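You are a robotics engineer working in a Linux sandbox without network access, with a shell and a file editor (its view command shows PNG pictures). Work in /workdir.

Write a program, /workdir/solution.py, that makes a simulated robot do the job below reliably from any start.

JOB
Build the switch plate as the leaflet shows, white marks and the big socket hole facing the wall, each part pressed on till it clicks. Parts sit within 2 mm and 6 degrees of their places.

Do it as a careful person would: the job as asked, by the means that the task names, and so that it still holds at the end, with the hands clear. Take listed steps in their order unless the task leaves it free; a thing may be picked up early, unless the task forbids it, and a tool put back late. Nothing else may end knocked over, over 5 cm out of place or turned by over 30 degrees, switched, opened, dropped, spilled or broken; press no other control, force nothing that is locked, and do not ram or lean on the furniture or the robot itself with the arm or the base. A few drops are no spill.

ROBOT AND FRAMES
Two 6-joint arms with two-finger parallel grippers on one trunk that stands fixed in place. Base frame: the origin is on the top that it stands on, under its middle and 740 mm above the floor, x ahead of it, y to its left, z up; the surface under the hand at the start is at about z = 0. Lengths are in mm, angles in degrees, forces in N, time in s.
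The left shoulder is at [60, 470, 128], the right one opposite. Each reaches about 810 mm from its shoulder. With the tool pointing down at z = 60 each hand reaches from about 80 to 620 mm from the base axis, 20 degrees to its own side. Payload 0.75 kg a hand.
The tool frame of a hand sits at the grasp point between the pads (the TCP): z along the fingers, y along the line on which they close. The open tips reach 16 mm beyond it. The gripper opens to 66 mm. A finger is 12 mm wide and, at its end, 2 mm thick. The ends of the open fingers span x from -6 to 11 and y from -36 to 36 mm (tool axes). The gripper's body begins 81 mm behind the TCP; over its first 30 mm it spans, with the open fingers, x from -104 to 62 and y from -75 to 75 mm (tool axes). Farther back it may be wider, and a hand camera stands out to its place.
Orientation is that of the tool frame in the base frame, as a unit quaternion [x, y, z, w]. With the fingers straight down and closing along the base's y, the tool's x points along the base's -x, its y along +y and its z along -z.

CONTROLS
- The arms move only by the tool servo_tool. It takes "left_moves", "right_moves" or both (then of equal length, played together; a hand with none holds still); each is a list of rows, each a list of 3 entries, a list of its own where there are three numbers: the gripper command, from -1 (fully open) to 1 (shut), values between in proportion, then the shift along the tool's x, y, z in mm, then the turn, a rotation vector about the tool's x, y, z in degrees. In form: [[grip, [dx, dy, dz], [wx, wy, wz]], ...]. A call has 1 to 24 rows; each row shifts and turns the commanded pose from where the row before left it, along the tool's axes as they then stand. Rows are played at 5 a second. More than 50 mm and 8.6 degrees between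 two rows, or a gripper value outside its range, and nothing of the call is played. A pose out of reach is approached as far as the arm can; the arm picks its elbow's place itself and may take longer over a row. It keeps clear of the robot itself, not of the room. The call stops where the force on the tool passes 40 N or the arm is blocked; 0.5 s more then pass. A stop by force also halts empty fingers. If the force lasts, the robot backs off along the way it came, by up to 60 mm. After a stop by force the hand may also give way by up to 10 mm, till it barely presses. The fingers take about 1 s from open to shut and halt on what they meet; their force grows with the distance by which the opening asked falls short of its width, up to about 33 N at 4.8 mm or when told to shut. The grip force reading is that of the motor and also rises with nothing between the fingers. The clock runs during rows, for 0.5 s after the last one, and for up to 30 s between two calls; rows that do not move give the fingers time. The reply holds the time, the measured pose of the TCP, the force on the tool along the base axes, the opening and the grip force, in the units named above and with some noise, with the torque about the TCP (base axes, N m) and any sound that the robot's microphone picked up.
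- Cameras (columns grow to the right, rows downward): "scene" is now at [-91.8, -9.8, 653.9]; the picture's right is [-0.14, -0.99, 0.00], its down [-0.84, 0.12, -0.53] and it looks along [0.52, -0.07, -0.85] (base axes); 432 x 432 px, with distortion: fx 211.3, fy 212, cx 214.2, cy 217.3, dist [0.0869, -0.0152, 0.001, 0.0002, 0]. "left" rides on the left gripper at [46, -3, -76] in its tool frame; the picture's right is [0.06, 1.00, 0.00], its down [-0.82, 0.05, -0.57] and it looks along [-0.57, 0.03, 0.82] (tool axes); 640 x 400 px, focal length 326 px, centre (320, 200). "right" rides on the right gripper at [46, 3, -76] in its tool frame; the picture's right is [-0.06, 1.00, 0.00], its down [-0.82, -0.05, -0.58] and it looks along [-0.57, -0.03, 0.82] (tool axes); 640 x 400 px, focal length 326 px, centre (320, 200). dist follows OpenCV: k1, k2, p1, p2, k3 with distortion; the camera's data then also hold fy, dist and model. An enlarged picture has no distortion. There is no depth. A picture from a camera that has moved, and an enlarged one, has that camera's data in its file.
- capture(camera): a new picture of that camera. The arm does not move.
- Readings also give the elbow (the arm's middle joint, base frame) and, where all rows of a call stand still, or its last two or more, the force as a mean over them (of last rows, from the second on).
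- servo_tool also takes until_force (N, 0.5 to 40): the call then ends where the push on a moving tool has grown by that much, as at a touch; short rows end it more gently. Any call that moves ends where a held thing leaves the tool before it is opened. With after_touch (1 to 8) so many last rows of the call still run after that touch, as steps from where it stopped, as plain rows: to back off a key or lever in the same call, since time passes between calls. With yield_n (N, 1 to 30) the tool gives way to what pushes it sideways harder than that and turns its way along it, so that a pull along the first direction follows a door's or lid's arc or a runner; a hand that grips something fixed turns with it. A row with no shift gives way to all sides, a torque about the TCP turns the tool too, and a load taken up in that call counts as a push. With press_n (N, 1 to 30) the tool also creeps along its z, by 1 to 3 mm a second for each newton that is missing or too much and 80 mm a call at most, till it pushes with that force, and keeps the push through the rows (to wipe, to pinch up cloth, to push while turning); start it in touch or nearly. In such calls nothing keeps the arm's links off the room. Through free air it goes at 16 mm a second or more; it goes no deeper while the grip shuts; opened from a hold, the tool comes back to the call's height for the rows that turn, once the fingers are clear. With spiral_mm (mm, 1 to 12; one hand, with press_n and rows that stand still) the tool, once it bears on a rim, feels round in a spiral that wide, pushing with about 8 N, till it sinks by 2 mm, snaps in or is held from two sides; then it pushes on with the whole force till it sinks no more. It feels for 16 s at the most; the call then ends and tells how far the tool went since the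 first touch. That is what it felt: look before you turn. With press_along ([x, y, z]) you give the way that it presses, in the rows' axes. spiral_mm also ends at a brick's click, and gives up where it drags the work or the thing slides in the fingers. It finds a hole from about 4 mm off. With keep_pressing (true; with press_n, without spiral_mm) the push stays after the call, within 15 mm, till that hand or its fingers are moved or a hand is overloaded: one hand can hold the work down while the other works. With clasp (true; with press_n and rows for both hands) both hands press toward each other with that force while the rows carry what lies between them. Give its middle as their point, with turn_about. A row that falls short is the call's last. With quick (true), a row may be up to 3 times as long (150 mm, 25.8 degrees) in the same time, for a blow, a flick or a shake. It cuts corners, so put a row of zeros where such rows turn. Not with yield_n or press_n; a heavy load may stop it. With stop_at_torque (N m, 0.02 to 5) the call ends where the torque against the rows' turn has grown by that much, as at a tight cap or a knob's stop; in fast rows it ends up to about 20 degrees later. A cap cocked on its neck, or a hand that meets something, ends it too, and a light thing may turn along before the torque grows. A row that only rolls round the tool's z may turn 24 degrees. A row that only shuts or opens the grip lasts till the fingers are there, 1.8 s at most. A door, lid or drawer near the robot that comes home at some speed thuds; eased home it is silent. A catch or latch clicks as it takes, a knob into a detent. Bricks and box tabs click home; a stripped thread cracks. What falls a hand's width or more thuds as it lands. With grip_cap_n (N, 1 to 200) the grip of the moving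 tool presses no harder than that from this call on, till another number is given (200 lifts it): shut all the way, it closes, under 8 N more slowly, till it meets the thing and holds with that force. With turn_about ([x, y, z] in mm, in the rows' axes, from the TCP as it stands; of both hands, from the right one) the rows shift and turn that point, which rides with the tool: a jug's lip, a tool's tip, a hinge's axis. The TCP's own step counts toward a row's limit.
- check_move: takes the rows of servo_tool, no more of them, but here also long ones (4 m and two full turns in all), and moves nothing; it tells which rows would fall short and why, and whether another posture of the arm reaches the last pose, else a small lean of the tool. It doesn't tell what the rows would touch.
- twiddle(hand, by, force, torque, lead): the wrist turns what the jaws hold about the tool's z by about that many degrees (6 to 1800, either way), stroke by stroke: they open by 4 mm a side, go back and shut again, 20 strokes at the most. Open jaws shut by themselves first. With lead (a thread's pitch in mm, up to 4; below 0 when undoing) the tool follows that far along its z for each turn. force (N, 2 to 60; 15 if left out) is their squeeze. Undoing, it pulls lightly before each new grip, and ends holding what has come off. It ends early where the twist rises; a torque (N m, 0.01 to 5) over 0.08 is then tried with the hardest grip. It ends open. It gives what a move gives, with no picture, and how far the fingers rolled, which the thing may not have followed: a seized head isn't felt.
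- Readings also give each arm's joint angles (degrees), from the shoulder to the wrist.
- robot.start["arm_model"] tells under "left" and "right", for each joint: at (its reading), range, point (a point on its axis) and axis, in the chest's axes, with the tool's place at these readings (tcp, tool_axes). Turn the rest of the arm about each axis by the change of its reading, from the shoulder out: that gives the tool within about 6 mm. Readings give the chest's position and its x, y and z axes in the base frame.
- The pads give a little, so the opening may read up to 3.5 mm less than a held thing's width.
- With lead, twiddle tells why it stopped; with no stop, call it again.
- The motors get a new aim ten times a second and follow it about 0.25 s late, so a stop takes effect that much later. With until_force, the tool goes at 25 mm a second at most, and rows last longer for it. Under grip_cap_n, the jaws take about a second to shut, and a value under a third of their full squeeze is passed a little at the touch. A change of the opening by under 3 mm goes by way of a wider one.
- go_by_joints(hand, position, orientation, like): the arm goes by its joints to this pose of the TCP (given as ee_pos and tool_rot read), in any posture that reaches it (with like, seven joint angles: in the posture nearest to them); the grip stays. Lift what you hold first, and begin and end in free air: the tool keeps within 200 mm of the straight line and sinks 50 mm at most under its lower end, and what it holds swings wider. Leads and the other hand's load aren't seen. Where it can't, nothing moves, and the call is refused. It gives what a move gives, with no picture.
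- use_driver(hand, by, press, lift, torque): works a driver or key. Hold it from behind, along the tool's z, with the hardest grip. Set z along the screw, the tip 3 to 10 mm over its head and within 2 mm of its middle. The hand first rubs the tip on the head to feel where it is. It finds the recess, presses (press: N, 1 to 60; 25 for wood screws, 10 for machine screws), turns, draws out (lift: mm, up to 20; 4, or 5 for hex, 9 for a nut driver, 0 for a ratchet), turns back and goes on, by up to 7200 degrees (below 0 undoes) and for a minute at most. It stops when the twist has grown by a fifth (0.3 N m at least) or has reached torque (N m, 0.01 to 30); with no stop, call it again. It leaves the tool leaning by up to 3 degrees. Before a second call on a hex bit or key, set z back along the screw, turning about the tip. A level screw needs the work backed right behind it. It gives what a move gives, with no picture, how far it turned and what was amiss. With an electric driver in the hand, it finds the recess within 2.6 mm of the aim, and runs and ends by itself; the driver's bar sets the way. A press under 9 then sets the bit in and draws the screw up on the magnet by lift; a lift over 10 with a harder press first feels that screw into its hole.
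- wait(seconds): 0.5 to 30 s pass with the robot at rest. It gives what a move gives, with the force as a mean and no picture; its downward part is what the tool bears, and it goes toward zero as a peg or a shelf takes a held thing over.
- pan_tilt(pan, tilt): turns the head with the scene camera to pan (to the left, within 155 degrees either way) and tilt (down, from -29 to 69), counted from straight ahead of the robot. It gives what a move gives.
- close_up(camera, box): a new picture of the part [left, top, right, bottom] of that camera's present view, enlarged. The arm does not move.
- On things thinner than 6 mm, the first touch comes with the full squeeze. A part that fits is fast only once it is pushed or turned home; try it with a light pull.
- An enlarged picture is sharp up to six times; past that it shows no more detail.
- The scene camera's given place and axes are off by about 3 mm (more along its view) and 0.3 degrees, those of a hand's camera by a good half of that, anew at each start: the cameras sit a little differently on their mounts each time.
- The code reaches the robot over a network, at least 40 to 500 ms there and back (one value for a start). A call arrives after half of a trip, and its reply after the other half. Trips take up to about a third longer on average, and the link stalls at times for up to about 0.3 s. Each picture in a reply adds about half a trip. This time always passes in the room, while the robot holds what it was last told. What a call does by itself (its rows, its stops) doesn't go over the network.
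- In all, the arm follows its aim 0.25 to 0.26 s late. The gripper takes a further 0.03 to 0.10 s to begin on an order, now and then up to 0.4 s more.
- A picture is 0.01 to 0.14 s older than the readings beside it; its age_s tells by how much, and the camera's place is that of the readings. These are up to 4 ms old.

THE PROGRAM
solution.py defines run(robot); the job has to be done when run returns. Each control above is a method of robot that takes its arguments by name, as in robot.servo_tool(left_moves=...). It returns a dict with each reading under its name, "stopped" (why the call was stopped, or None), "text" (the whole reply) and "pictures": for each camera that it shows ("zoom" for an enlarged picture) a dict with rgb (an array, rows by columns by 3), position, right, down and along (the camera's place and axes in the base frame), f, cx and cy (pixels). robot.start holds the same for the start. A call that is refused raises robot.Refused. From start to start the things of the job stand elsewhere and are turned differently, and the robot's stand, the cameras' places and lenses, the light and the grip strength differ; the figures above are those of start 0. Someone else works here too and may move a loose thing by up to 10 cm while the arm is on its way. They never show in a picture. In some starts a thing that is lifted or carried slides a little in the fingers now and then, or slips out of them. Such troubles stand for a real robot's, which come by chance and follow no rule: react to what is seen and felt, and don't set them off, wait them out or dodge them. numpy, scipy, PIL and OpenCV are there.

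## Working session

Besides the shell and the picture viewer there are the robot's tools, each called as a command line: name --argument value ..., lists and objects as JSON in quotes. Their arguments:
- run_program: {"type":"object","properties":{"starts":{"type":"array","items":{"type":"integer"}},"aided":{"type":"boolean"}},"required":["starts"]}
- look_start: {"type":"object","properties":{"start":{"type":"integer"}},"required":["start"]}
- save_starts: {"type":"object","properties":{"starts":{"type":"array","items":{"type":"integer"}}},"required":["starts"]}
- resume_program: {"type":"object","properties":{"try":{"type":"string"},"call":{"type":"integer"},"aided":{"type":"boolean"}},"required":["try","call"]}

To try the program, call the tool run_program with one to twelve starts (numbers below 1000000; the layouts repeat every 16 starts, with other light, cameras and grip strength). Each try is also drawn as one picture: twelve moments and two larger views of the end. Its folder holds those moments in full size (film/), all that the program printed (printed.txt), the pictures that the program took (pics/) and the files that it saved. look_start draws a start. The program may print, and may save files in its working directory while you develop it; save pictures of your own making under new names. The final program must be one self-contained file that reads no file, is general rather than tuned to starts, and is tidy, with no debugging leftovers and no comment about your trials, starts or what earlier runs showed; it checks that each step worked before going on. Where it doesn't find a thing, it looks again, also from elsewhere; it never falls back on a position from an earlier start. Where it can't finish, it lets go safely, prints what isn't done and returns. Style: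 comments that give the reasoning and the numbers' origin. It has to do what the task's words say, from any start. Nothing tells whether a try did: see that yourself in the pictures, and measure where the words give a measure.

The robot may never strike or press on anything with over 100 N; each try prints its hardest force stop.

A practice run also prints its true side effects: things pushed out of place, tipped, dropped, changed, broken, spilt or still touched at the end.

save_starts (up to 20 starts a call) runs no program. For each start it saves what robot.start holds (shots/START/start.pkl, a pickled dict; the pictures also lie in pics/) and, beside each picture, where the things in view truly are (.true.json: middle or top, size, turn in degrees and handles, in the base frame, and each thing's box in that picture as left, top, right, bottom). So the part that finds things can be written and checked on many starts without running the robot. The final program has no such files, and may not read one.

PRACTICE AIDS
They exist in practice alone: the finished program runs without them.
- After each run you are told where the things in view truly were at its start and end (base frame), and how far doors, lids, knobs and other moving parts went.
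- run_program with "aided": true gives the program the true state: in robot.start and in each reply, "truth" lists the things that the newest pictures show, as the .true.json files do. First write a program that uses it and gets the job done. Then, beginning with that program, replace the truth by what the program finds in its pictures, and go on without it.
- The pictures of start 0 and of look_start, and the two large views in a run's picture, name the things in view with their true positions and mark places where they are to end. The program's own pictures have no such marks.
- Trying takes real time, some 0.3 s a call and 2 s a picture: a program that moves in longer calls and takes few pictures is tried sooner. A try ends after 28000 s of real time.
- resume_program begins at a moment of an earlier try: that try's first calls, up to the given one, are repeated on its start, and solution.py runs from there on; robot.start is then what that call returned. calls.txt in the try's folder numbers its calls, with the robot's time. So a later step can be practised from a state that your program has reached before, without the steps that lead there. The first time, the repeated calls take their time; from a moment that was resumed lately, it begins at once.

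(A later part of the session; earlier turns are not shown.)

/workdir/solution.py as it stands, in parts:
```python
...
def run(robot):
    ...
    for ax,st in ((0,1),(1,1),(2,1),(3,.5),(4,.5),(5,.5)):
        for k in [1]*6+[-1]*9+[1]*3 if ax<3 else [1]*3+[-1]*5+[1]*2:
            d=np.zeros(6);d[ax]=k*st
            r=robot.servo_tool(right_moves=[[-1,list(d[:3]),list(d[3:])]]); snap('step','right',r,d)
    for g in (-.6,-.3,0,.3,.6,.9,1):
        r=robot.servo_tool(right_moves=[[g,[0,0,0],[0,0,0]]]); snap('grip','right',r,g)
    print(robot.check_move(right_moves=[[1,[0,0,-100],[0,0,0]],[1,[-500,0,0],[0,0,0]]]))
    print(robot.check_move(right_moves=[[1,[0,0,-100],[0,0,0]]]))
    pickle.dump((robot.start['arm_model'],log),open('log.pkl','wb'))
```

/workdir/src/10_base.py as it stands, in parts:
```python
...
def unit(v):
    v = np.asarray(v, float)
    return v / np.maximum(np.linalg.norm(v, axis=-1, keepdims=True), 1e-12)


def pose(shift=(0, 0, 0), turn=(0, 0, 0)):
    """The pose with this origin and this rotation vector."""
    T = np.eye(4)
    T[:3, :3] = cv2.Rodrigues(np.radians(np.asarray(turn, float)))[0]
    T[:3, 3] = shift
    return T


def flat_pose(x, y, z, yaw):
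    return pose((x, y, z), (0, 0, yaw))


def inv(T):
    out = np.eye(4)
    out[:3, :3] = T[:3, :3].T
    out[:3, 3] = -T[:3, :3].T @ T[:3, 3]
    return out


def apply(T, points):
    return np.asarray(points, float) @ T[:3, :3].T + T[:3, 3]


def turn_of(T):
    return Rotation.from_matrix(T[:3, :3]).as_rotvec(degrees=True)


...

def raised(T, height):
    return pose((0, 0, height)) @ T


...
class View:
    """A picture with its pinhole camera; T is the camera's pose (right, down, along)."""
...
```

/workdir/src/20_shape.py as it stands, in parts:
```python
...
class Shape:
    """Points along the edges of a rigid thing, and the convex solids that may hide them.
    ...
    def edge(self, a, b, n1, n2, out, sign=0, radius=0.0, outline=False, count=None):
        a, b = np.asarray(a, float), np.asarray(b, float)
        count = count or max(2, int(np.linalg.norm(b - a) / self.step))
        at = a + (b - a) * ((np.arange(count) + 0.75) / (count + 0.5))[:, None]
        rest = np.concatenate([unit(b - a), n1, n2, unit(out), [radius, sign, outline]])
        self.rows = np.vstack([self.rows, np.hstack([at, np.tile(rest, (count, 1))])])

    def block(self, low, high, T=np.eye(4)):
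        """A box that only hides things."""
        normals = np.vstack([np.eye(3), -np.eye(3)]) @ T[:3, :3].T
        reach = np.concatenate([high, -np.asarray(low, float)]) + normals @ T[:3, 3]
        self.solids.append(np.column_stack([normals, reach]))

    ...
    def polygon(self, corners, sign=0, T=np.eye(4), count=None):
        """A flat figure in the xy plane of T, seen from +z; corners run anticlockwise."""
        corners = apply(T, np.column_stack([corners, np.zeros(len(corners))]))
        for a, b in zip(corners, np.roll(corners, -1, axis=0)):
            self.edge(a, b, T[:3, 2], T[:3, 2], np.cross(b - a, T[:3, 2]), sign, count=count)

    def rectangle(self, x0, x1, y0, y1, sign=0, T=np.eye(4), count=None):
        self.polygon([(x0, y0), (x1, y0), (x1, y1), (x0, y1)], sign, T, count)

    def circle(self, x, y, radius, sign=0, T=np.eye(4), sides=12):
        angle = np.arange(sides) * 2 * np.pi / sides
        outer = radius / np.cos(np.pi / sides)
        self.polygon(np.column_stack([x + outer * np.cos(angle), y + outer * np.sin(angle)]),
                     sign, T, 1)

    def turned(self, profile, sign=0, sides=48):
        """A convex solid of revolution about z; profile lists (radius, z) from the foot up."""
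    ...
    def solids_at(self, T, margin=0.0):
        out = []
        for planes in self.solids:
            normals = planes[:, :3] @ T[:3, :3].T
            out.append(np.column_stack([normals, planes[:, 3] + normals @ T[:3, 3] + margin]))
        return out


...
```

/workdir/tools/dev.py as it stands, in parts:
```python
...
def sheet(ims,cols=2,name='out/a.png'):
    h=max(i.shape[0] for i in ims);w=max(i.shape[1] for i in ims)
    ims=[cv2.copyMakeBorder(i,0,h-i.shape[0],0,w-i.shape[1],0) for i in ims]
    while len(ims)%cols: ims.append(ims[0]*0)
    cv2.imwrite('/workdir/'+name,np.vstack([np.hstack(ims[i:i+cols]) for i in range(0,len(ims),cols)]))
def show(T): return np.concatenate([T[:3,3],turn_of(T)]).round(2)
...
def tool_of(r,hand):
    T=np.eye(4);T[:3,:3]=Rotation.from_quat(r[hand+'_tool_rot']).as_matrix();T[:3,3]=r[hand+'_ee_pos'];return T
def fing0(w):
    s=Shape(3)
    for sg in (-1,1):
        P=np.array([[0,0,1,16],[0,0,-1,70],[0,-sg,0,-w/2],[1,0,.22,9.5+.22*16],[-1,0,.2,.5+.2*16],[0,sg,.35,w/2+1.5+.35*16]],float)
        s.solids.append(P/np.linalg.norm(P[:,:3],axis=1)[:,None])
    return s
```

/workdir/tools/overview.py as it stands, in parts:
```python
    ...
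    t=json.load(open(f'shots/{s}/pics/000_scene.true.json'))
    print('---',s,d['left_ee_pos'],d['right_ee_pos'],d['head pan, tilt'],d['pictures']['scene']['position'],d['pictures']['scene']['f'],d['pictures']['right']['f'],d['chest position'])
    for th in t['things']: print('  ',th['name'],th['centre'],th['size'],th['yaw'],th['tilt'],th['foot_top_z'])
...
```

```bash
cd /workdir && cut -c1-700 runs/007_start0/printed.txt | head -1; cat > src/25_things.py <<'E'

# ---------------------------------------------------------------- the things of the job
# All sizes were measured by fitting these models to enlarged pictures. The frame's axes: origin in
# the middle of its top, x along it to the robot's right, y to the wall. A part's axes: origin in
# the middle of its foot, y toward its white mark (or big hole), z up.

PITCH = 22.5          # width of one slot with its divider
FRAME_TOP = 45.5      # height of the frame's top over the table
BODY = 24.0           # a module's grey body, which goes into the slot, ends at this height
HEAD = 35.0           # and its dark head, which stays out, at this one
RINGS = ((0, 10.3, 4.67), (9.4, -8.75, 3.74), (-9.4, -8.75, 3.74))  # the socket's holes: x, y, radius


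def frame_shape():
    shape = Shape(4)
    shape.rectangle(-115.9, 115.9, -36, 36)
    shape.rectangle(-88.8, 88.8, -19.37, 19.37, 1)
    for k, side in itertools.product((-2, -1, 0, 2, 3), (-1, 1)):
        x = k * PITCH + side * 1.25
        shape.edge((x, -18.5, 0), (x, 18.5, 0), (0, 0, 1), (0, 0, 1), (side, 0, 0), -1, count=14)
    for side in (-1, 1):
        shape.circle(side * 104.3, 0, 2.7, 1)
    shape.polygon([(-13.2, -60.9), (13.2, -60.9), (0, -41.2)], 0, pose((0, 0, -33)), 6)
    shape.block((-115.9, -36, -33), (115.9, 36, -0.3))
    return shape


def module_shape(kind):
    shape = Shape(2)
    half = 10.75 if kind == "switch" else 22.0
    shape.box((-half, -22, BODY), (half, 22, HEAD - 0.1), 0.8)
    shape.box((1.3 - half, -18.85, 0), (half - 1.3, 18.85, BODY + 2), 0.7)
    top = pose((0, 0, HEAD + 0.1))
    if kind == "switch":
        rocker = pose((0, 0, 36.75), (2, 0, 0))
        shape.box((-9.55, -19.9, -4), (9.55, 19.9, 0), 0.7, 0, rocker)
        shape.rectangle(-5.97, 5.97, 11.8, 16.45, -1, rocker @ pose((0, 0, 0.15)), 8)
    elif kind == "socket":
        shape.rectangle(-19.8, 19.8, -19.8, 19.8, -1, top, 12)
        for x, y, radius in RINGS:
            shape.circle(x, y, radius, -1, top)
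            shape.circle(x, y, radius - 0.8, 1, top)
    else:
        shape.rectangle(-19.6, -13.3, 15.25, 20.6, -1, top, 6)
        shape.turned([(3, HEAD), (3, 45), (2, 46)], -1, 24)
    return shape


def knob_shape():
    shape = Shape(1.5)
    shape.turned([(13.75, 0), (13.75, 1.5)], 1)
    shape.turned([(13, 0.5), (13, 13.6), (11.4, 16)], 1)
    shape.rectangle(-1.15, 1.15, 1.8, 11.8, -1, pose((0, 0, 16.1)), 8)
    return shape


def cover_shape():
    shape = Shape(4)
    shape.box((-122.5, -42, 0), (122.5, 42, 9), 3, 1)
    shape.solids.clear()  # the window lets the view through; the four rims hide things instead
    for side in (-1, 1):
        T = pose(turn=(0, 0, 90 - 90 * side))
        shape.block((91, -39, 0), (119.5, 39, 9), T)
        shape.block((-119.5, 22.6, 0), (119.5, 39, 9), T)
        for z, way in ((0, -1), (9, 1)):
            shape.edge((side * 91, -22.6, z), (side * 91, 22.6, z), (-side, 0, 0), (0, 0, way),
                       (-side, 0, way), 1, outline=True, count=20)
            shape.edge((-91, side * 22.6, z), (91, side * 22.6, z), (0, -side, 0), (0, 0, way),
                       (0, -side, way), 1, outline=True)
    return shape


FRAME = frame_shape()

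E
cat > tools/arm1.py <<'E'
exec(open('/workdir/tools/dev.py').read())
out={}
for run in ('007_start0','007_start16'):
    am,L=pickle.load(open(f'runs/{run}/log.pkl','rb'))
    F=flat_pose(342.5,-148.2,45.5,-90.3); res=[];last=None
    for tag,h,r,p,cmd in L:
        v=View(p);Tt=tool_of(r,h);blk=fing0(r[h+'_width']).solids_at(Tt,2)
        if tag=='cal' or last is None:
            fs=[Fit([v],FRAME,pose((dx,dy,0))@F,[15]*3+[4]*3,[10,6,3,2],blk) for dx in (-24,-12,0,12,24) for dy in (-24,-12,0,12,24)]
            T=max(fs,key=lambda f:f.count).T
        else: T=last
        f=Fit([v],FRAME,T,[15]*3+[5]*3,[3,2,1,1],blk)
        if tag!='cal': last=f.T
        res.append(dict(tag=tag,h=h,q=np.array(r[h+'_joint angles']),Tt=Tt,cam=v.T,T=f.T,share=f.share,info=f.info,cmd=cmd,force=r[h+'_wrist_force']))
    out[run]=(am,res)
pickle.dump(out,open('out/arm1.pkl','wb'))
E
time python3 tools/arm1.py; cat > tools/arm2.py <<'E'
exec(open('/workdir/tools/dev.py').read())
out=pickle.load(open('out/arm1.pkl','rb'))
F=flat_pose(342.5,-148.2,45.5,-90.3)
am,res=out['007_start0']
S=[r for r in res if r['tag']=='step']
c=np.zeros(6)
for r in S:
    c=c+r['cmd']; tr=F@inv(r['T'])@r['Tt']
    if r is S[0]: t0=tr
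    print(c.round(1).tolist(),show(inv(S[0]['Tt'])@r['Tt']).round(1).tolist(),show(inv(t0)@tr).round(1).tolist(),np.round(r['force']).astype(int))
E
python3 tools/arm2.py | sed 's/, / /g; s/-0.0/0/g; s/\.0//g'
```

```text
{'stopped': None, 'text': 'right hand would fall short: row 2 (row 2: the arm is stretched; short by 366.0 mm and 0.0 degrees; no clear posture reaches the last pose from here)', 'right hand would fall short': 'row 2 (row 2: the arm is stretched; short by 366.0 mm and 0.0 degrees; no clear posture reaches the last pose from here)', 'truth': [{'name': 'socket module', 'centre': [497.0, 118.0, 18.0], 'size': [44.0, 44.0, 35.0], 'yaw': 152.0, 'tilt': 0, 'foot_top_z': [0.0, 35.0]}, {'name': 'red switch module', 'centre': [548.0, -449.0, 19.0], 'size': [22.0, 44.0, 37.0], 'yaw': -82.0, 'tilt': 0, 'foot_top_z': [0.0, 37.0]}, {'name': 'blue switch module', 'centre': [174.0, 5.0, 19.0], 'size': [22.
[0 0 0 0 0 0] [0 0 0 0 0 0] [0 0 0 0 0 0] [2 1 4]
[1 0 0 0 0 0] [0.3 0.3 0.8 -0.1 0.1 0] [0.2 0.3 0.6 -0.1 0.1 0] [2 3 4]
[2 0 0 0 0 0] [1 0.9 1.9 -0.2 0.2 0] [0.9 1.1 1.8 -0.2 0.2 0] [2 4 3]
[3 0 0 0 0 0] [1.8 1.6 3.3 -0.2 0.2 0] [1.5 1.8 3.4 -0.3 0.2 0] [2 4 3]
[4 0 0 0 0 0] [3 1.1 4.4 -0.3 0.3 0] [2.9 1.7 4.4 -0.4 0.3 0] [3 4 3]
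[5 0 0 0 0 0] [3.7 0.6 5 -0.3 0.3 0] [3.5 1.3 4.8 -0.4 0.4 0] [4 6 3]
[6 0 0 0 0 0] [4 0.7 5.3 -0.5 0.5 0] [3.8 1.5 5.2 -0.5 0.5 0] [3 5 3]
[5 0 0 0 0 0] [4.2 0.8 5.5 -0.5 0.5 0] [4 1.5 5.5 -0.6 0.4 0] [3 4 2]
[4 0 0 0 0 0] [4.4 0.7 5.7 -0.5 0.5 0] [4.2 1.4 5.7 -0.6 0.4 -0.1] [ 0 -1  0]
[3 0 0 0 0 0] [4.3 0.7 5.6 -0.5 0.5 0] [4.1 1.4 5.6 -0.6 0.4 0] [ 0 -1  0]
[2 0 0 0 0 0] [4.2 0.7 5.6 -0.5 0.5 0] [4 1.4 5.5 -0.5 0.5 0] [-4 -5 -2]
[1 0 0 0 0 0] [4 0.7 5.5 -0.5 0.5 0] [3.7 1.4 5.4 -0.6 0.5 0] [-2 -3  1]
[0 0 0 0 0 0] [3.5 1.1 5.1 -0.5 0.5 0] [3.2 1.6 5.1 -0.6 0.4 -0.1] [-6 -6  0]
[-1 0 0 0 0 0] [1.8 0.4 3.4 -0.2 0.2 0] [1.6 0.6 3.7 -0.2 0.2 -0.1] [-7 -9 -3]
[-2 0 0 0 0 0] [-0.1 1.4 3.6 -0.2 0.2 0] [-0.5 1.8 3.4 -0.2 0.1 0] [-6 -9 -2]
[-3 0 0 0 0 0] [-0.9 1.1 3.6 -0.2 0.2 0] [-1.1 1.2 3.5 -0.2 0.1 0] [-8 -9 -3]
[-2 0 0 0 0 0] [-1.2 1 3.5 -0.2 0.2 0] [-1.5 1.1 3.4 -0.2 0.1 0] [-3 -6 -1]
[-1 0 0 0 0 0] [-1.3 0.9 3.5 -0.2 0.2 0] [-1.6 1 3.4 -0.2 0.2 0] [-2 -2  1]
[0 0 0 0 0 0] [-1.2 0.9 3.6 -0.2 0.2 0] [-1.4 0.9 3.6 -0.2 0.1 0] [0 3 2]
[0 1 0 0 0 0] [-1 1 3.9 -0.2 0.2 0] [-1.3 1.2 3.8 -0.2 0.1 0] [3 4 2]
[0 2 0 0 0 0] [-0.3 1.4 4.5 -0.2 0.4 0] [-0.6 1.6 4.2 -0.3 0.4 0] [4 5 3]
[0 3 0 0 0 0] [-0.1 1.7 4.8 -0.2 0.4 0] [-0.4 1.9 4.5 -0.3 0.4 0] [4 3 2]
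[0 4 0 0 0 0] [-0.1 2.7 5.8 -0.3 0.5 0] [-0.8 3.1 5.6 -0.4 0.4 -0.1] [4 5 2]
[0 5 0 0 0 0] [0.5 4.1 7.2 -0.6 0.7 0] [-0.2 4.6 7.1 -0.6 0.7 -0.1] [5 5 2]
[0 6 0 0 0 0] [0.6 4.3 7.3 -0.6 0.7 0] [-0.2 4.8 7.2 -0.6 0.7 -0.1] [3 4 0]
[0 5 0 0 0 0] [0.5 4.6 7.4 -0.6 0.7 0] [-0.3 5.1 7.4 -0.6 0.6 -0.1] [4 3 1]
[0 4 0 0 0 0] [0.4 4.7 7.4 -0.6 0.8 0] [-0.5 5.2 7.4 -0.7 0.7 -0.1] [ 2  2 -1]
[0 3 0 0 0 0] [0.5 4.7 7.4 -0.6 0.8 0] [-0.3 5.2 7.4 -0.8 0.7 -0.1] [-2 -3 -1]
[0 2 0 0 0 0] [0.4 4.6 7.2 -0.6 0.6 0] [-0.4 5.1 7.1 -0.7 0.6 -0.1] [-2 -1 -2]
[0 1 0 0 0 0] [1.7 3.1 7.2 -0.6 0.6 0] [1.1 3.4 7 -0.7 0.6 -0.1] [-6 -7 -2]
[0 0 0 0 0 0] [1.5 2.8 6.8 -0.6 0.7 0] [0.9 3.2 6.6 -0.6 0.7 0] [-6 -6 -2]
[0 -1 0 0 0 0] [1.2 1.4 4.8 -0.4 0.6 0] [1.1 1.8 4.8 -0.4 0.6 0] [-7 -7 -3]
[0 -2 0 0 0 0] [1.4 0.7 4.6 -0.5 0.5 0] [1.2 1.2 4.4 -0.5 0.5 0] [-5 -6 -2]
[0 -3 0 0 0 0] [1.5 0.3 4.3 -0.5 0.5 0] [1.3 0.8 4.4 -0.5 0.4 0] [-6 -6 -1]
[0 -2 0 0 0 0] [1.3 0 4 -0.5 0.5 0] [1 0.5 4.1 -0.5 0.5 0] [-5 -6 -1]
[0 -1 0 0 0 0] [1.2 -0.1 3.9 -0.4 0.4 0] [1 0.4 3.9 -0.4 0.4 0] [-3 -4  0]
[0 0 0 0 0 0] [1.1 -0.1 3.9 -0.4 0.4 0] [0.9 0.4 4 -0.5 0.4 0] [0 0 0]
[0 0 1 0 0 0] [1.1 0 4 -0.5 0.5 0] [0.8 0.6 3.9 -0.5 0.5 0] [0 1 2]
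[0 0 2 0 0 0] [0.8 -0.4 4.5 -0.3 0.3 0] [0.6 0.1 4.5 -0.4 0.3 0] [1 2 3]
[0 0 3 0 0 0] [0.6 -0.4 4.9 -0.3 0.3 0] [0.3 0 4.9 -0.4 0.3 0] [2 3 3]
[0 0 4 0 0 0] [0.2 -0.5 5.5 -0.2 0.2 0] [0.2 -0.2 5.6 -0.3 0.2 -0.1] [3 3 4]
[0 0 5 0 0 0] [0.1 -0.5 5.9 -0.2 0.2 0] [0 -0.1 5.8 -0.3 0.2 0] [2 2 4]
[0 0 6 0 0 0] [0.4 -0.3 6.5 -0.2 0.2 0] [0.2 0.3 6.5 -0.2 0.3 0] [2 2 4]
[0 0 5 0 0 0] [0.4 -0.2 6.9 -0.2 0.2 -0.2] [0.2 0.4 6.9 -0.3 0.3 -0.2] [1 2 3]
[0 0 4 0 0 0] [0.6 -0.3 7 -0.2 0.2 -0.2] [0.1 0.3 6.7 -0.3 0.2 -0.2] [0 1 0]
[0 0 3 0 0 0] [0.7 -0.1 7.2 -0.3 0.3 -0.2] [0.2 0.5 7 -0.3 0.3 -0.2] [0 0 2]
[0 0 2 0 0 0] [0.9 0 7.3 -0.3 0.3 -0.1] [0.4 0.6 7 -0.4 0.3 -0.1] [-2 -2 -1]
[0 0 1 0 0 0] [1 0.5 7.3 -0.5 0.5 -0.1] [0.8 1.1 7.4 -0.6 0.5 -0.2] [-3 -3 -1]
[0 0 0 0 0 0] [1.4 0.9 7.1 -0.6 0.5 -0.1] [1.2 1.6 7.2 -0.7 0.4 -0.2] [-3 -5 -2]
[0 0 -1 0 0 0] [1.9 1.3 6.8 -0.6 0.6 -0.1] [1.5 1.9 6.8 -0.7 0.6 -0.2] [-4 -4 -3]
[0 0 -2 0 0 0] [2.3 1.7 6.4 -0.9 0.9 -0.2] [1.9 2.2 6.3 -1 0.8 -0.2] [-4 -5 -3]
[0 0 -3 0 0 0] [2 1.4 5.9 -0.9 0.9 -0.2] [1.7 1.8 5.8 -1 0.8 -0.3] [-3 -5 -3]
[0 0 -2 0 0 0] [1.8 1.4 5.6 -0.7 0.9 -0.2] [1.5 1.9 5.7 -0.8 0.8 -0.2] [-2 -4 -3]
[0 0 -1 0 0 0] [1.6 1.3 5.4 -0.7 0.7 -0.2] [1.4 1.7 5.4 -0.8 0.7 -0.2] [-1 -2 -1]
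[0 0 0 0 0 0] [1.7 1.2 5.4 -0.7 0.7 -0.2] [1.5 1.6 5.3 -0.8 0.7 -0.2] [ 0 -1  0]
[0 0 0 0.5 0 0] [0.2 0.4 5.6 -0.4 0.4 -0.2] [-0.3 0.8 5.7 -0.5 0.4 -0.2] [2 3 3]
[0 0 0 1 0 0] [0.4 0.3 6.1 -0.2 0.6 -0.2] [0.1 0.6 6 -0.2 0.6 -0.2] [5 5 4]
[0 0 0 1.5 0 0] [0 0.1 6.9 0.6 0.9 0] [-0.4 0.4 6.5 0.5 0.9 0] [5 4 2]
[0 0 0 1 0 0] [-0.8 0.8 7.6 0.4 0.7 0] [-1.4 1.1 7.3 0.4 0.8 -0.1] [5 7 2]
[0 0 0 0.5 0 0] [0.7 2 7.6 -0.1 0.9 0] [0.1 2.2 7.6 -0.1 0.8 -0.1] [-4 -3 -3]
[0 0 0 0 0 0] [0.8 2.8 7.3 -0.5 0.8 0] [0.3 3.5 7.1 -0.6 0.7 -0.1] [-5 -6 -4]
[0 0 0 -0.5 0 0] [1.3 2.4 7 -0.7 0.7 0] [1.1 2.6 6.9 -0.8 0.7 -0.1] [-6 -5 -2]
[0 0 0 -1 0 0] [2.1 3 6.1 -1.3 0.8 -0.2] [1.4 3.6 5.9 -1.4 0.7 -0.2] [-6 -6 -3]
[0 0 0 -0.5 0 0] [1.9 2.8 5.8 -1.3 0.6 -0.2] [1.4 3.3 5.7 -1.4 0.5 -0.2] [-6 -5 -3]
[0 0 0 0 0 0] [2 1.9 5.6 -1 0.8 -0.2] [1.7 2.4 5.5 -1 0.7 -0.2] [-3 -4  0]
[0 0 0 0 0.5 0] [2.1 1.4 5.6 -0.9 0.9 -0.2] [1.8 2.2 5.5 -0.9 0.9 -0.2] [-2 -2  0]
[0 0 0 0 1 0] [2.2 1.7 5.3 -0.6 1.3 -0.1] [2 2.2 5.2 -0.8 1.2 -0.2] [-6 -8 -4]
[0 0 0 0 1.5 0] [2.4 1.7 4.1 -0.6 1.3 0] [2.3 2 3.9 -0.8 1.2 0] [-6 -9 -3]
[0 0 0 0 1 0] [2 1.6 3.9 -0.6 1.3 0] [1.9 1.9 3.7 -0.8 1.2 -0.1] [-5 -8 -2]
[0 0 0 0 0.5 0] [1.7 1.5 3.9 -0.6 1.4 -0.2] [1.6 1.8 3.7 -0.7 1.3 -0.2] [-2 -3  1]
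[0 0 0 0 0 0] [-0.3 1 5 -0.5 0.6 -0.1] [-0.5 1.4 5.1 -0.5 0.6 -0.1] [4 6 4]
[0 0 0 0 -0.5 0] [-0.9 0.8 6.3 -0.6 0.2 -0.2] [-1.2 1.3 6.4 -0.6 0.2 -0.2] [5 6 3]
[0 0 0 0 -1 0] [-0.6 1 8.2 -0.7 -0.1 -0.2] [-0.9 1.5 8.4 -0.7 -0.1 -0.2] [5 7 3]
[0 0 0 0 -0.5 0] [-0.4 1.1 8.4 -0.7 0.1 -0.2] [-0.8 1.6 8.6 -0.8 0 -0.2] [4 6 2]
[0 0 0 0 0 0] [1.8 1.7 8.2 -0.7 0.7 -0.2] [1.3 2.4 8.1 -0.8 0.7 -0.2] [-3 -4 -3]
[0 0 0 0 0 0.5] [2.3 2.2 7.7 -0.9 0.9 0.2] [2 2.6 7.7 -0.9 0.9 0.1] [-5 -6 -4]
[0 0 0 0 0 1] [1.9 1.8 7.7 -0.7 0.7 0.6] [1.4 2.3 7.6 -0.8 0.7 0.6] [0 1 0]
[0 0 0 0 0 1.5] [2.2 1.3 7.5 -0.6 0.9 1.1] [1.6 1.9 7.3 -0.7 0.8 1.1] [-4 -6 -4]
[0 0 0 0 0 1] [1.9 0.8 7 -0.6 0.9 1.1] [1.4 1.4 6.8 -0.6 0.8 1.1] [-4 -5 -3]
[0 0 0 0 0 0.5] [2 1 6.7 -0.6 0.8 1] [1.7 1.4 6.7 -0.8 0.7 0.9] [-5 -6 -3]
[0 0 0 0 0 0] [1.4 1.6 6.3 -0.7 0.7 0.3] [1 1.9 6.1 -0.8 0.7 0.3] [-3 -5 -2]
[0 0 0 0 0 -0.5] [1.6 1.1 6.3 -0.6 0.8 -0.2] [1.4 1.4 6.3 -0.8 0.7 -0.2] [-1 -2 -1]
[0 0 0 0 0 -1] [1.3 1.5 6.1 -0.8 0.8 -0.8] [1 1.9 6 -0.9 0.8 -0.9] [-1 -1 -1]
[0 0 0 0 0 -0.5] [1.4 1.2 6.1 -0.7 0.7 -0.3] [0.9 1.6 6.1 -0.8 0.6 -0.4] [1 0 0]
[0 0 0 0 0 0] [1.4 1.1 6.1 -0.7 0.7 -0.3] [0.9 1.5 6 -0.8 0.7 -0.4] [ 1 -1  0]
real	0m44.192s
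user	0m43.745s
sys	0m0.374s
```

```bash
cd /workdir && cat > src/30_chain.py <<'E'

# ---------------------------------------------------------------- one arm

class Chain:
    """An arm's kinematics from the robot's arm model. Its third joint is a dummy and left out."""

    REAL = [0, 1, 3, 4, 5, 6]

    def __init__(self, start, side):
        model = start["arm_model"][side]
        self.at, self.range, self.axes, points = (
            np.array(model[key], float)[self.REAL] for key in ("at", "range", "axis", "point"))
        self.axes = unit(self.axes)
        self.points = points + start["chest position"]
        self.tool = pose(np.add(model["tcp"], start["chest position"]))
        self.tool[:3, :3] = Rotation.from_matrix(np.transpose(model["tool_axes"])).as_matrix()
        self.shoulder = self.points[1]

    def forward(self, q):
        """The tool's pose, and its shift and turn (base axes) per degree of each joint."""
        T, axes, points = np.eye(4), [], []
        for axis, point, change in zip(self.axes, self.points, q - self.at):
            axes.append(T[:3, :3] @ axis)
            points.append(apply(T, point))
            step = pose(turn=axis * change)
            step[:3, 3] = point - step[:3, :3] @ point
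            T = T @ step
        T = T @ self.tool
        return T, np.hstack([np.radians(np.cross(axes, T[:3, 3] - np.array(points))), axes]).T

    def solve(self, goal, q):
        """The joint angles near q that put the tool at goal."""
        for _ in range(30):
            T, J = self.forward(q)
            step = np.linalg.solve(J.T @ J + 1e-4 * np.eye(6), J.T @ change_between(T, goal))
            q = q + step * min(1, 25 / max(np.abs(step).max(), 1e-9))
            if np.abs(step).max() < 0.01:
                break
        return q

E
python3 - <<'E'
s=open('/workdir/src/10_base.py').read()
s=s.replace('''def raised(''','''def change_between(A, B):
    """The shift and the turn, in base axes, that take pose A to pose B."""
    return np.concatenate([B[:3, 3] - A[:3, 3], turn_of(B @ inv(A))])


def changed(T, change):
    out = pose(turn=change[3:]) @ T
    out[:3, 3] = T[:3, 3] + change[:3]
    return out


def raised(''')
open('/workdir/src/10_base.py','w').write(s)
E
cat > tools/arm3.py <<'E'
exec(open('/workdir/tools/dev.py').read())
from scipy.optimize import least_squares
out=pickle.load(open('out/arm1.pkl','rb'))
F=flat_pose(342.5,-148.2,45.5,-90.3)
def plot(series,w=640,h=220):
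    im=np.full((h,w,3),255,np.uint8); lo=min(min(s) for s in series);hi=max(max(s) for s in series)
    for s,c in zip(series,((255,0,0),(0,0,255),(0,150,0))):
        P=np.column_stack([np.linspace(5,w-5,len(s)),h-5-(np.array(s)-lo)/(hi-lo)*(h-10)]).astype(np.int32)
        cv2.polylines(im,[P],False,c,1,cv2.LINE_AA)
        for p in P: cv2.circle(im,tuple(int(x) for x in p),1,c,-1)
    cv2.putText(im,f'{lo:.2f}..{hi:.2f}',(5,15),0,.5,(0,0,0)); return im
for run,(am,res) in out.items():
  for h in ('right','left'):
    ch=Chain({'arm_model':am,'chest position':[0,0,128]},h)
    C=[r for r in res if r['tag']=='cal' and r['h']==h and r['share']>.85]
    print(run,h,len(C),'fk err',np.abs([change_between(ch.forward(r['q'][ch.REAL])[0],r['Tt']) for r in C]).max(0))
    for r in C:
        r['q6']=ch.solve(r['Tt'],r['q'][ch.REAL]); T,r['J']=ch.forward(r['q6'])
        # gravity torque: masses at elbow, wrist, hand
        Tq=np.eye(4);P=[];A=[]
        for a,p,c in zip(ch.axes,ch.points,r['q6']-ch.at):
            A.append(Tq[:3,:3]@a);P.append(apply(Tq,p));s=pose(turn=a*c);s[:3,3]=p-s[:3,:3]@p;Tq=Tq@s
        r['tau']=np.array([sum(m*np.cross(x-P[j],[0,0,-9.8e-3])@A[j] for k,m,x in ((1,.8,P[2]),(3,.6,P[4]),(5,.8,apply(T,[0,0,-110]))) if k>=j) for j in range(6)])
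    for mode in (0,1):
        def f(x,raw=False):
            o=[]
            for r in C:
                dq=x[:6]+mode*x[6:12]*r['tau']
                Tt=ch.forward(r['q6']+dq)[0]@pose(x[12:15],x[15:18])
                pred=r['Tt']@inv(Tt)@pose(x[18:21],x[21:24])@F
                d=show(inv(r['T'])@pred) if raw else np.concatenate([(inv(r['T'])@pred)[:3,3],turn_of(inv(r['T'])@pred)])/[1,1,1,.2,.2,.2]
                o.append(d)
            return np.array(o) if raw else np.concatenate(o+[x[:6]/5,x[6:12]/2,x[12:15]/2,x[15:18]/.3,x[18:21]/3,x[21:24]/.2])
        s=least_squares(f,np.zeros(24)); print('  dq',s.x[:6],'c',s.x[6:12],'mount',s.x[12:18],'F',s.x[18:],'\n     res',f(s.x,True).std(0))
am,res=out['007_start16'];ch=Chain({'arm_model':am,'chest position':[0,0,128]},'right')
S=[r for r in res if r['tag']=='step'];T=pose([335,-146,120],(0,0,90))@pose(turn=(0,180,0));qc=[];qr=[];qt=[]
for r in S:
    T=T@pose(r['cmd'][:3],r['cmd'][3:]);q=r['q'][ch.REAL];qc.append(ch.solve(T,q));qr.append(ch.solve(r['cam']@inv(S[0]['cam'])@S[0]['Tt'],q));qt.append(ch.solve(F@inv(r['T'])@r['cam']@inv(S[0]['cam'])@S[0]['Tt'],q))
qc=np.array(qc);qr=np.array(qr);qt=np.array(qt);print((qr-qc).mean(0),qc[0])
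sheet([plot([qc[:,j]-qc[:,j].mean(),qr[:,j]-qr[:,j].mean(),qt[:,j]-qt[:,j].mean()]) for j in range(6)])
E
python3 tools/arm3.py
```

```text
007_start0 right 26 fk err [0.72 0.58 0.74 0.1  0.13 0.16]
  dq [ 0.53  0.44 -0.4  -2.88 -0.1  -3.77] c [-0.  0.  0.  0. -0.  0.] mount [ 0.32  1.16  0.43  0.15  0.26 -0.01] F [ 0.46 -5.37  0.71  0.03 -0.06 -0.01] 
     res [0.2  0.26 0.47 0.22 0.16 0.06]
  dq [ 0.53  0.37  0.22 -2.87 -0.15 -3.77] c [-0.   -0.   -0.13 -0.18 -0.07  0.  ] mount [ 0.31  1.17 -0.17  0.15  0.27 -0.01] F [ 0.37 -5.4   1.38  0.06 -0.08 -0.01] 
     res [0.21 0.25 0.42 0.22 0.17 0.06]
007_start0 left 10 fk err [0.58 0.21 0.7  0.1  0.1  0.1 ]
  dq [-0.55  0.63 -0.37 -0.68  3.3  -4.28] c [-0.  0.  0.  0.  0.  0.] mount [ 0.84  1.03 -3.03  0.31  0.05  0.02] F [-7.16 -0.43 -1.73 -0.15  0.06  0.26] 
     res [0.41 0.38 0.38 0.11 0.09 0.05]
  dq [-0.56  0.78 -0.28 -0.66  3.3  -4.28] c [ 0.   -0.01 -0.02  0.4   0.35  0.  ] mount [ 0.57  1.08 -2.65  0.29 -0.06  0.02] F [-7.2  -0.51 -2.49 -0.13  0.08  0.26] 
     res [0.4  0.36 0.36 0.11 0.08 0.05]
007_start16 right 26 fk err [0.6  0.47 0.61 0.16 0.12 0.13]
  dq [ 0.69  0.22 -0.28 -2.86 -0.08 -3.31] c [ 0. -0. -0. -0. -0. -0.] mount [-1.    0.16  2.26  0.05  0.11 -0.01] F [-0.43 -4.91  1.26  0.12 -0.14 -0.04] 
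     res [0.18 0.22 0.31 0.11 0.07 0.03]
  dq [ 0.67  0.33 -0.08 -2.86 -0.08 -3.33] c [ 0.   -0.01 -0.05  0.1  -0.23  0.  ] mount [-1.01  0.1   2.01  0.04  0.11 -0.01] F [-0.42 -5.06  1.32  0.09 -0.11 -0.04] 
     res [0.18 0.2  0.25 0.11 0.07 0.03]
007_start16 left 9 fk err [0.71 0.34 0.89 0.13 0.12 0.12]
  dq [-0.63  1.16 -0.51 -0.69  3.5  -4.41] c [-0.  0.  0.  0. -0. -0.] mount [ 1.89  3.33 -0.86  0.44 -0.67  0.02] F [-6.23  1.43 -2.81 -0.01  0.34  0.23] 
     res [0.55 0.31 0.71 0.65 0.17 0.2 ]
  dq [-0.65  1.16  0.11 -0.69  3.54 -4.43] c [ 0.   -0.   -0.15 -0.47 -1.01  0.  ] mount [ 2.16  3.41 -1.26  0.45 -0.55  0.02] F [-5.94  1.3  -2.21 -0.06  0.32  0.22] 
     res [0.47 0.34 0.76 0.64 0.18 0.2 ]
[-0.03  0.86  0.24 -0.03  0.02 -0.07] [ 49.68  15.27  90.6   -0.03  74.16 -40.35]
```

View /workdir/out/a.png

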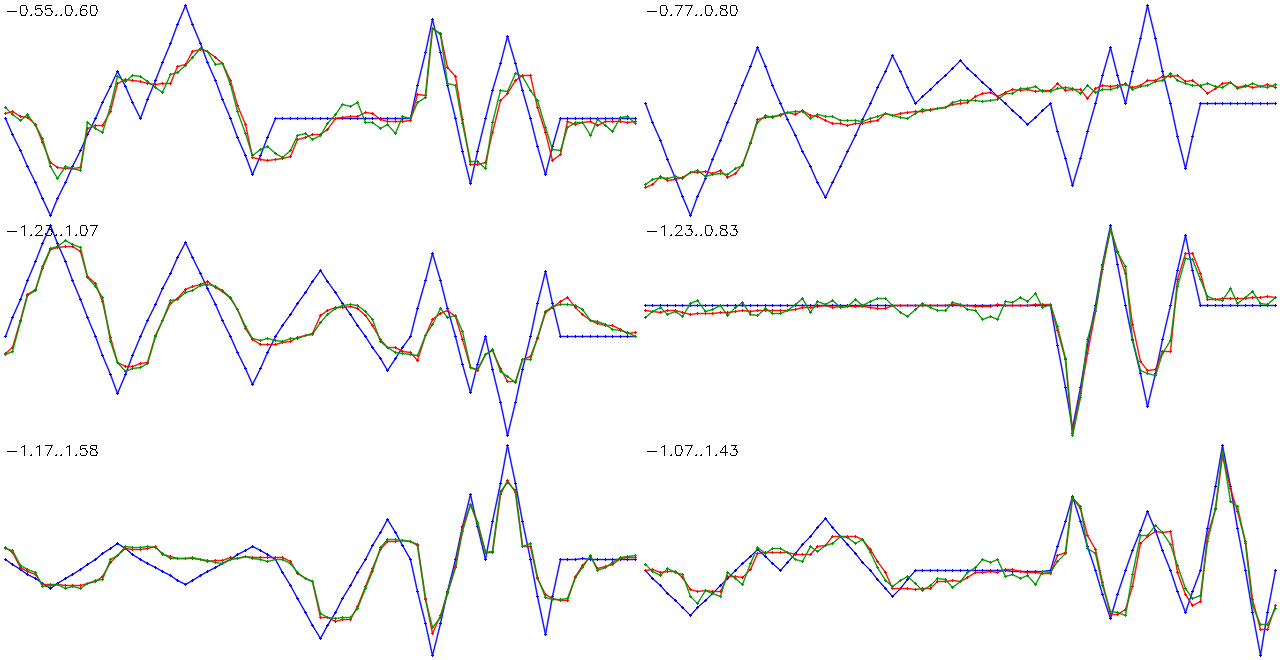

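```bash
cd /workdir
cat > /tmp/exp.py <<'E'
import pickle
def tool_of(r,hand):
    T=np.eye(4);T[:3,:3]=Rotation.from_quat(r[hand+'_tool_rot']).as_matrix();T[:3,3]=r[hand+'_ee_pos'];return T
def ori(yaw,tilt,p=(0,0,0)): return pose(p,(0,0,yaw))@pose(turn=(0,180-tilt,0))
def run(robot):
    log=[]; ch=Chain(robot.start,'right'); st={}
    def go(hand,T):
        st['aim']=T
        return robot.go_by_joints(hand=hand,position=list(T[:3,3]),orientation=list(Rotation.from_matrix(T[:3,:3]).as_quat()))
    def rec(tag,r): log.append((tag,{k:v for k,v in r.items() if k not in('truth','pictures')},st['aim'])); return r
    def send(Ts,**k):
        rows=[]
        for T in Ts:
            d=inv(st['aim'])@T; rows.append([-1,d[:3,3].tolist(),turn_of(d).tolist()]); st['aim']=T
        return robot.servo_tool(right_moves=rows,**k)
    rng=np.random.default_rng(0)
    go('left',ori(0,0,[330,470,280]))
    for T in (ori(90,0,[335,-146,120]),ori(40,25,[500,-100,110]),ori(0,0,[260,-400,110]),ori(100,-15,[200,-50,160])):
        r=rec('go',go('right',T)); q0=ch.solve(T,np.array(r['right_joint angles'])[ch.REAL])
        for s in (1,2,4,8,16): rec('wait',robot.wait(seconds=s))
        for i in range(40):
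            t=ch.forward(q0+rng.normal(size=6)*[.25,.5,.5,.3,.3,.3]*(1 if i%10<7 else .3))[0]
            rec('step',send([t]*3))
            if i%2: rec('wait',robot.wait(seconds=1))
        rec('step',send([T]*3)); rec('wait',robot.wait(seconds=30))
    print(log[-2][1]['text'])
    pickle.dump((robot.start['arm_model'],log),open('log.pkl','wb'))
E
cat src/10_base.py src/30_chain.py /tmp/exp.py > solution.py; cat > tools/arm4.py <<'E'
exec(open('/workdir/tools/dev.py').read())
ims=[]
for run in sorted(glob.glob('runs/008*')):
    am,L=pickle.load(open(run+'/log.pkl','rb'));ch=Chain({'arm_model':am,'chest position':[0,0,128]},'right')
    Q=[];C=[];Tq=[];t=[]
    for tag,r,aim in L:
        q=ch.solve(tool_of(r,'right'),np.array(r['right_joint angles'])[ch.REAL]);J=ch.forward(q)[1]
        Q.append(q);C.append(ch.solve(aim,q));Tq.append(np.degrees(J[:3]).T@r['right_wrist_force']/1000+J[3:].T@r['right_moment']);t.append(r['time'])
    Q,C,Tq,t=map(np.array,(Q,C,Tq,t));n=len(L)//4
    print('dt',np.diff(t)[6:12])
    S=np.zeros_like(Q)
    for k in range(4):
        i=np.arange(k*n+6,(k+1)*n);fits=[np.polyfit((C-Q)[i,j],Tq[i,j],1) for j in range(6)];f=np.array(fits)
        print('q',Q[i[-1]].round(0),'k',f[:,0],'sag',f[:,1]/f[:,0],'noise',np.array([np.std(np.polyval(f[j],(C-Q)[i,j])-Tq[i,j]) for j in range(6)]/-f[:,0]),'rest',(Q-C)[i[-1]])
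        print('   after go',(Q-C)[k*n],(Q-C)[k*n+5])
        S[k*n:(k+1)*n]=f[:,1]/f[:,0]
    for j in range(6):
        im=np.full((300,300,3),255,np.uint8);cv2.line(im,(150,0),(150,300),(200,)*3);cv2.line(im,(0,150),(300,150),(200,)*3);cv2.line(im,(0,300),(300,0),(200,)*3)
        for i in range(1,len(L)):
            if L[i][0]=='step': cv2.circle(im,(int(150+100*(C[i]+S[i]-Q[i-1])[j]),int(150-100*(Q[i]-Q[i-1])[j])),1,[(255,0,0),(0,0,255),(0,150,0),(0,0,0)][i//n],-1)
        ims.append(im)
sheet(ims,6)
E
```

```text
(no output)
```

run_program --starts '[0,5]' --aided true

```text
start 0: the program ran to its end; ended at 645 s after 273 calls; force stops 0; side effects: none; picture: runs/008_start0/film.png
truly, at the start (base frame, mm): socket module middle [497.0, 118.0, 18.0], turned 152.0 degrees; red switch module middle [548.0, -449.0, 19.0], turned -82.0 degrees; blue switch module middle [174.0, 5.0, 19.0], turned -71.0 degrees; fan regulator module middle [261.0, -369.0, 23.0], turned -115.0 degrees; black switch module middle [345.0, 262.0, 19.0], turned 69.0 degrees; black switch module middle [398.0, -478.0, 19.0], turned 107.0 degrees; fan knob middle [387.0, 46.0, 8.0], turned -125.0 degrees; cover plate middle [511.0, -81.0, 15.0], turned -92.0 degrees; cover rest middle [488.0, -162.0, 8.0], turned -90.0 degrees; switch plate leaflet middle [682.0, -147.0, 133.0], turned -91.0 degrees; parts bin middle [670.0, 350.0, 63.0], turned -90.0 degrees
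truly, at the end (base frame, mm): socket module middle [497.0, 118.0, 18.0], turned 152.0 degrees; red switch module middle [548.0, -449.0, 19.0], turned -82.0 degrees; blue switch module middle [174.0, 5.0, 19.0], turned -71.0 degrees; fan regulator module middle [261.0, -369.0, 23.0], turned -115.0 degrees; black switch module middle [345.0, 262.0, 19.0], turned 69.0 degrees; fan knob middle [387.0, 46.0, 8.0], turned -125.0 degrees; cover plate middle [511.0, -81.0, 15.0], turned -92.0 degrees; cover rest middle [488.0, -162.0, 8.0], turned -90.0 degrees; parts bin middle [670.0, 350.0, 63.0], turned -90.0 degrees
time: 613.9
left_ee_pos: [330.4, 469.7, 276.3]
left_tool_rot: [-0.001, 1.0, 0.001, -0.007]
left_wrist_force: [-0.2, 0.4, 0.5]
left_mean force: [0.19, 0.08, -0.05]
left_moment: [0.0, 0.0, 0.02]
left_width: 66.0
left_finger_force: 0.1
left_joint angles: [0.1, -15.7, 0.0, 97.4, -0.1, 99.1, 0.2]
left_elbow: [36.3, 469.9, 432.9]
right_ee_pos: [200.5, -50.6, 150.3]
right_tool_rot: [0.759, -0.636, 0.104, 0.095]
right_wrist_force: [0.0, 1.3, 0.4]
right_mean force: [0.41, -0.63, 0.1]
right_moment: [-0.05, 0.03, 0.03]
right_width: 66.0
right_finger_force: 0.0
right_joint angles: [74.4, 28.1, 0.0, 66.2, -6.5, 100.6, -26.2]
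right_elbow: [112.0, -283.0, 365.1]
right joints allow a turn about the tool's z of: [200.0, -140.0]
chest position: [0.0, -0.0, 128.1]
chest axes: [[1.0, 0.0, 0.0], [0.0, 1.0, 0.0], [0.0, 0.0, 1.0]]
head pan, tilt: [-8.1, 58.0]

start 5: the program ran to its end; ended at 643 s after 273 calls; force stops 0; side effects: none; picture: runs/008_start5/film.png
truly, at the start (base frame, mm): socket module middle [640.0, 178.0, 18.0], turned 167.0 degrees; red switch module middle [361.0, -275.0, 19.0], turned 118.0 degrees; blue switch module middle [276.0, 107.0, 19.0], turned -81.0 degrees; fan regulator module middle [329.0, -364.0, 23.0], turned -9.0 degrees; black switch module middle [553.0, 65.0, 19.0], turned 119.0 degrees; black switch module middle [400.0, -427.0, 19.0], turned 120.0 degrees; fan knob middle [334.0, 246.0, 8.0], turned 166.0 degrees; cover plate middle [534.0, -112.0, 21.0], turned -93.0 degrees; cover rest middle [534.0, -112.0, 8.0], turned -93.0 degrees; switch plate leaflet middle [699.0, -146.0, 133.0], turned -90.0 degrees
truly, at the end (base frame, mm): socket module middle [640.0, 178.0, 18.0], turned 167.0 degrees; red switch module middle [361.0, -275.0, 19.0], turned 118.0 degrees; blue switch module middle [276.0, 107.0, 19.0], turned -81.0 degrees; fan regulator module middle [329.0, -364.0, 23.0], turned -9.0 degrees; black switch module middle [553.0, 65.0, 19.0], turned 119.0 degrees; fan knob middle [334.0, 246.0, 8.0], turned 166.0 degrees; cover plate middle [534.0, -112.0, 21.0], turned -93.0 degrees; cover rest middle [534.0, -112.0, 8.0], turned -93.0 degrees
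time: 612.0
left_ee_pos: [330.3, 470.0, 276.3]
left_tool_rot: [0.0, 1.0, 0.0, -0.006]
left_wrist_force: [0.2, 0.3, -0.7]
left_mean force: [0.11, -0.05, -0.09]
left_moment: [-0.02, -0.03, -0.02]
left_width: 66.0
left_finger_force: 0.1
left_joint angles: [0.0, -15.7, 0.0, 97.5, 0.0, 99.0, -0.1]
left_elbow: [35.8, 470.1, 433.0]
right_ee_pos: [200.7, -51.0, 150.0]
right_tool_rot: [0.758, -0.637, 0.104, 0.095]
right_wrist_force: [0.5, -0.8, -0.8]
right_mean force: [0.42, -0.14, -0.49]
right_moment: [0.03, 0.06, 0.0]
right_width: 66.0
right_finger_force: 0.2
right_joint angles: [74.3, 28.0, 0.0, 66.4, -6.5, 100.5, -25.9]
right_elbow: [112.1, -284.1, 364.9]
right joints allow a turn about the tool's z of: [200.0, -140.0]
chest position: [-0.2, -0.1, 127.9]
chest axes: [[1.0, 0.0, 0.0], [0.0, 1.0, 0.0], [0.0, 0.0, 1.0]]
head pan, tilt: [-10.2, 61.0]
```

```bash
cd /workdir && python3 tools/arm4.py
```

```text
dt [1.4 1.8 1.3 1.4 1.8 1.4]
q [ 50.  16.  91.  -0.  75. -40.] k [-1.01 -0.07 -4.14 -0.32 -0.02 -0.03] sag [-0.02 -2.33  0.33 -0.03  6.16  0.12] noise [ 0.25 11.18  0.34  0.4  40.5   1.26] rest [ 0.02  1.18 -0.1   0.01  0.42  0.18]
   after go [ 0.13  2.67 -0.57  0.14  0.77  0.42] [-0.01  1.51  0.31  0.04  0.02 -0.02]
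q [40. 30. 75. -1. 52.  0.] k [-1.13 -0.51 -4.63 -0.11  0.04 -0.01] sag [-0.01  0.82  0.43 -0.1   0.2  -0.13] noise [  0.32   1.9    0.29   0.97 -28.77   2.53] rest [ 0.14  1.15  0.44 -0.48 -0.06  0.46]
   after go [ 0.24  0.06  1.27 -0.19  0.12  0.16] [ 0.09  0.68  0.5  -0.19 -0.1   0.23]
q [ 19. -23. 137.  -0.  67.  20.] k [ 0.1  -0.29 -4.35 -0.18 -0.04 -0.02] sag [-0.19 -0.08  0.32  0.09  3.96 -0.1 ] noise [-1.93  1.78  0.18  0.83 15.57  1.43] rest [-0.09  0.67  0.15 -0.06  0.05  0.28]
   after go [ 0.14  1.38 -0.24 -0.07 -0.27 -0.29] [-0.01  0.73  0.3  -0.03 -0.05 -0.35]
q [ 74.  28.  66.  -6. 101. -26.] k [-0.62 -0.68 -2.27 -0.21 -3.42 -0.06] sag [-0.05  0.77  0.27 -0.24 -0.1   0.01] noise [0.47 1.23 0.76 0.68 0.25 0.42] rest [ 0.03  1.08  0.26  0.05 -0.1  -0.13]
   after go [-0.22  0.02  1.08  0.24 -0.56  0.15] [-0.15  0.56  0.39  0.27 -0.32 -0.05]
dt [1.3 1.8 1.4 1.4 1.8 1.4]
q [ 50.  16.  91.   0.  74. -40.] k [-0.87 -0.04 -5.33 -0.26 -1.34 -0.04] sag [ 0.1  -5.33  0.36  0.06  0.16 -0.02] noise [ 0.28 18.5   0.2   0.48  0.69  0.67] rest [ 0.02  0.97  0.43  0.11 -0.14 -0.01]
   after go [ 0.13  2.36 -0.32  0.09  0.37  0.27] [0.03 1.56 0.17 0.04 0.1  0.18]
q [40. 30. 75. -1. 51.  1.] k [-1.37 -0.42 -4.36 -0.05 -1.75 -0.04] sag [-0.07  0.29  0.36 -0.3  -0.01 -0.15] noise [0.23 2.01 0.34 1.95 0.62 0.95] rest [ 0.16  1.13  0.81 -0.55 -0.51  0.51]
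   after go [ 0.08  0.22  1.07  0.15  0.25 -0.48] [-0.08  0.71  0.57  0.3  -0.15 -0.5 ]
q [ 19. -23. 137.  -0.  67.  19.] k [-0.37 -0.26 -3.79 -0.2  -0.34 -0.01] sag [-0.1  -0.1   0.33 -0.05  0.23 -0.37] noise [0.45 1.98 0.21 0.73 1.98 2.72] rest [-0.1   0.38  0.23 -0.15  0.04 -0.04]
   after go [ 0.43  1.21 -0.17 -0.1  -0.28  0.13] [ 0.2   0.69  0.31 -0.18 -0.09  0.16]
q [ 74.  28.  66.  -6. 101. -26.] k [-0.18 -0.63 -3.54 -0.3  -2.9  -0.06] sag [ 0.33  0.67  0.34  0.01 -0.09  0.12] noise [1.55 1.28 0.4  0.41 0.29 0.48] rest [-0.08  1.02  0.26  0.06 -0.03  0.08]
   after go [-0.15  0.21  0.99  0.13 -0.36  0.12] [-0.    0.69  0.43 -0.05 -0.17  0.24]
```

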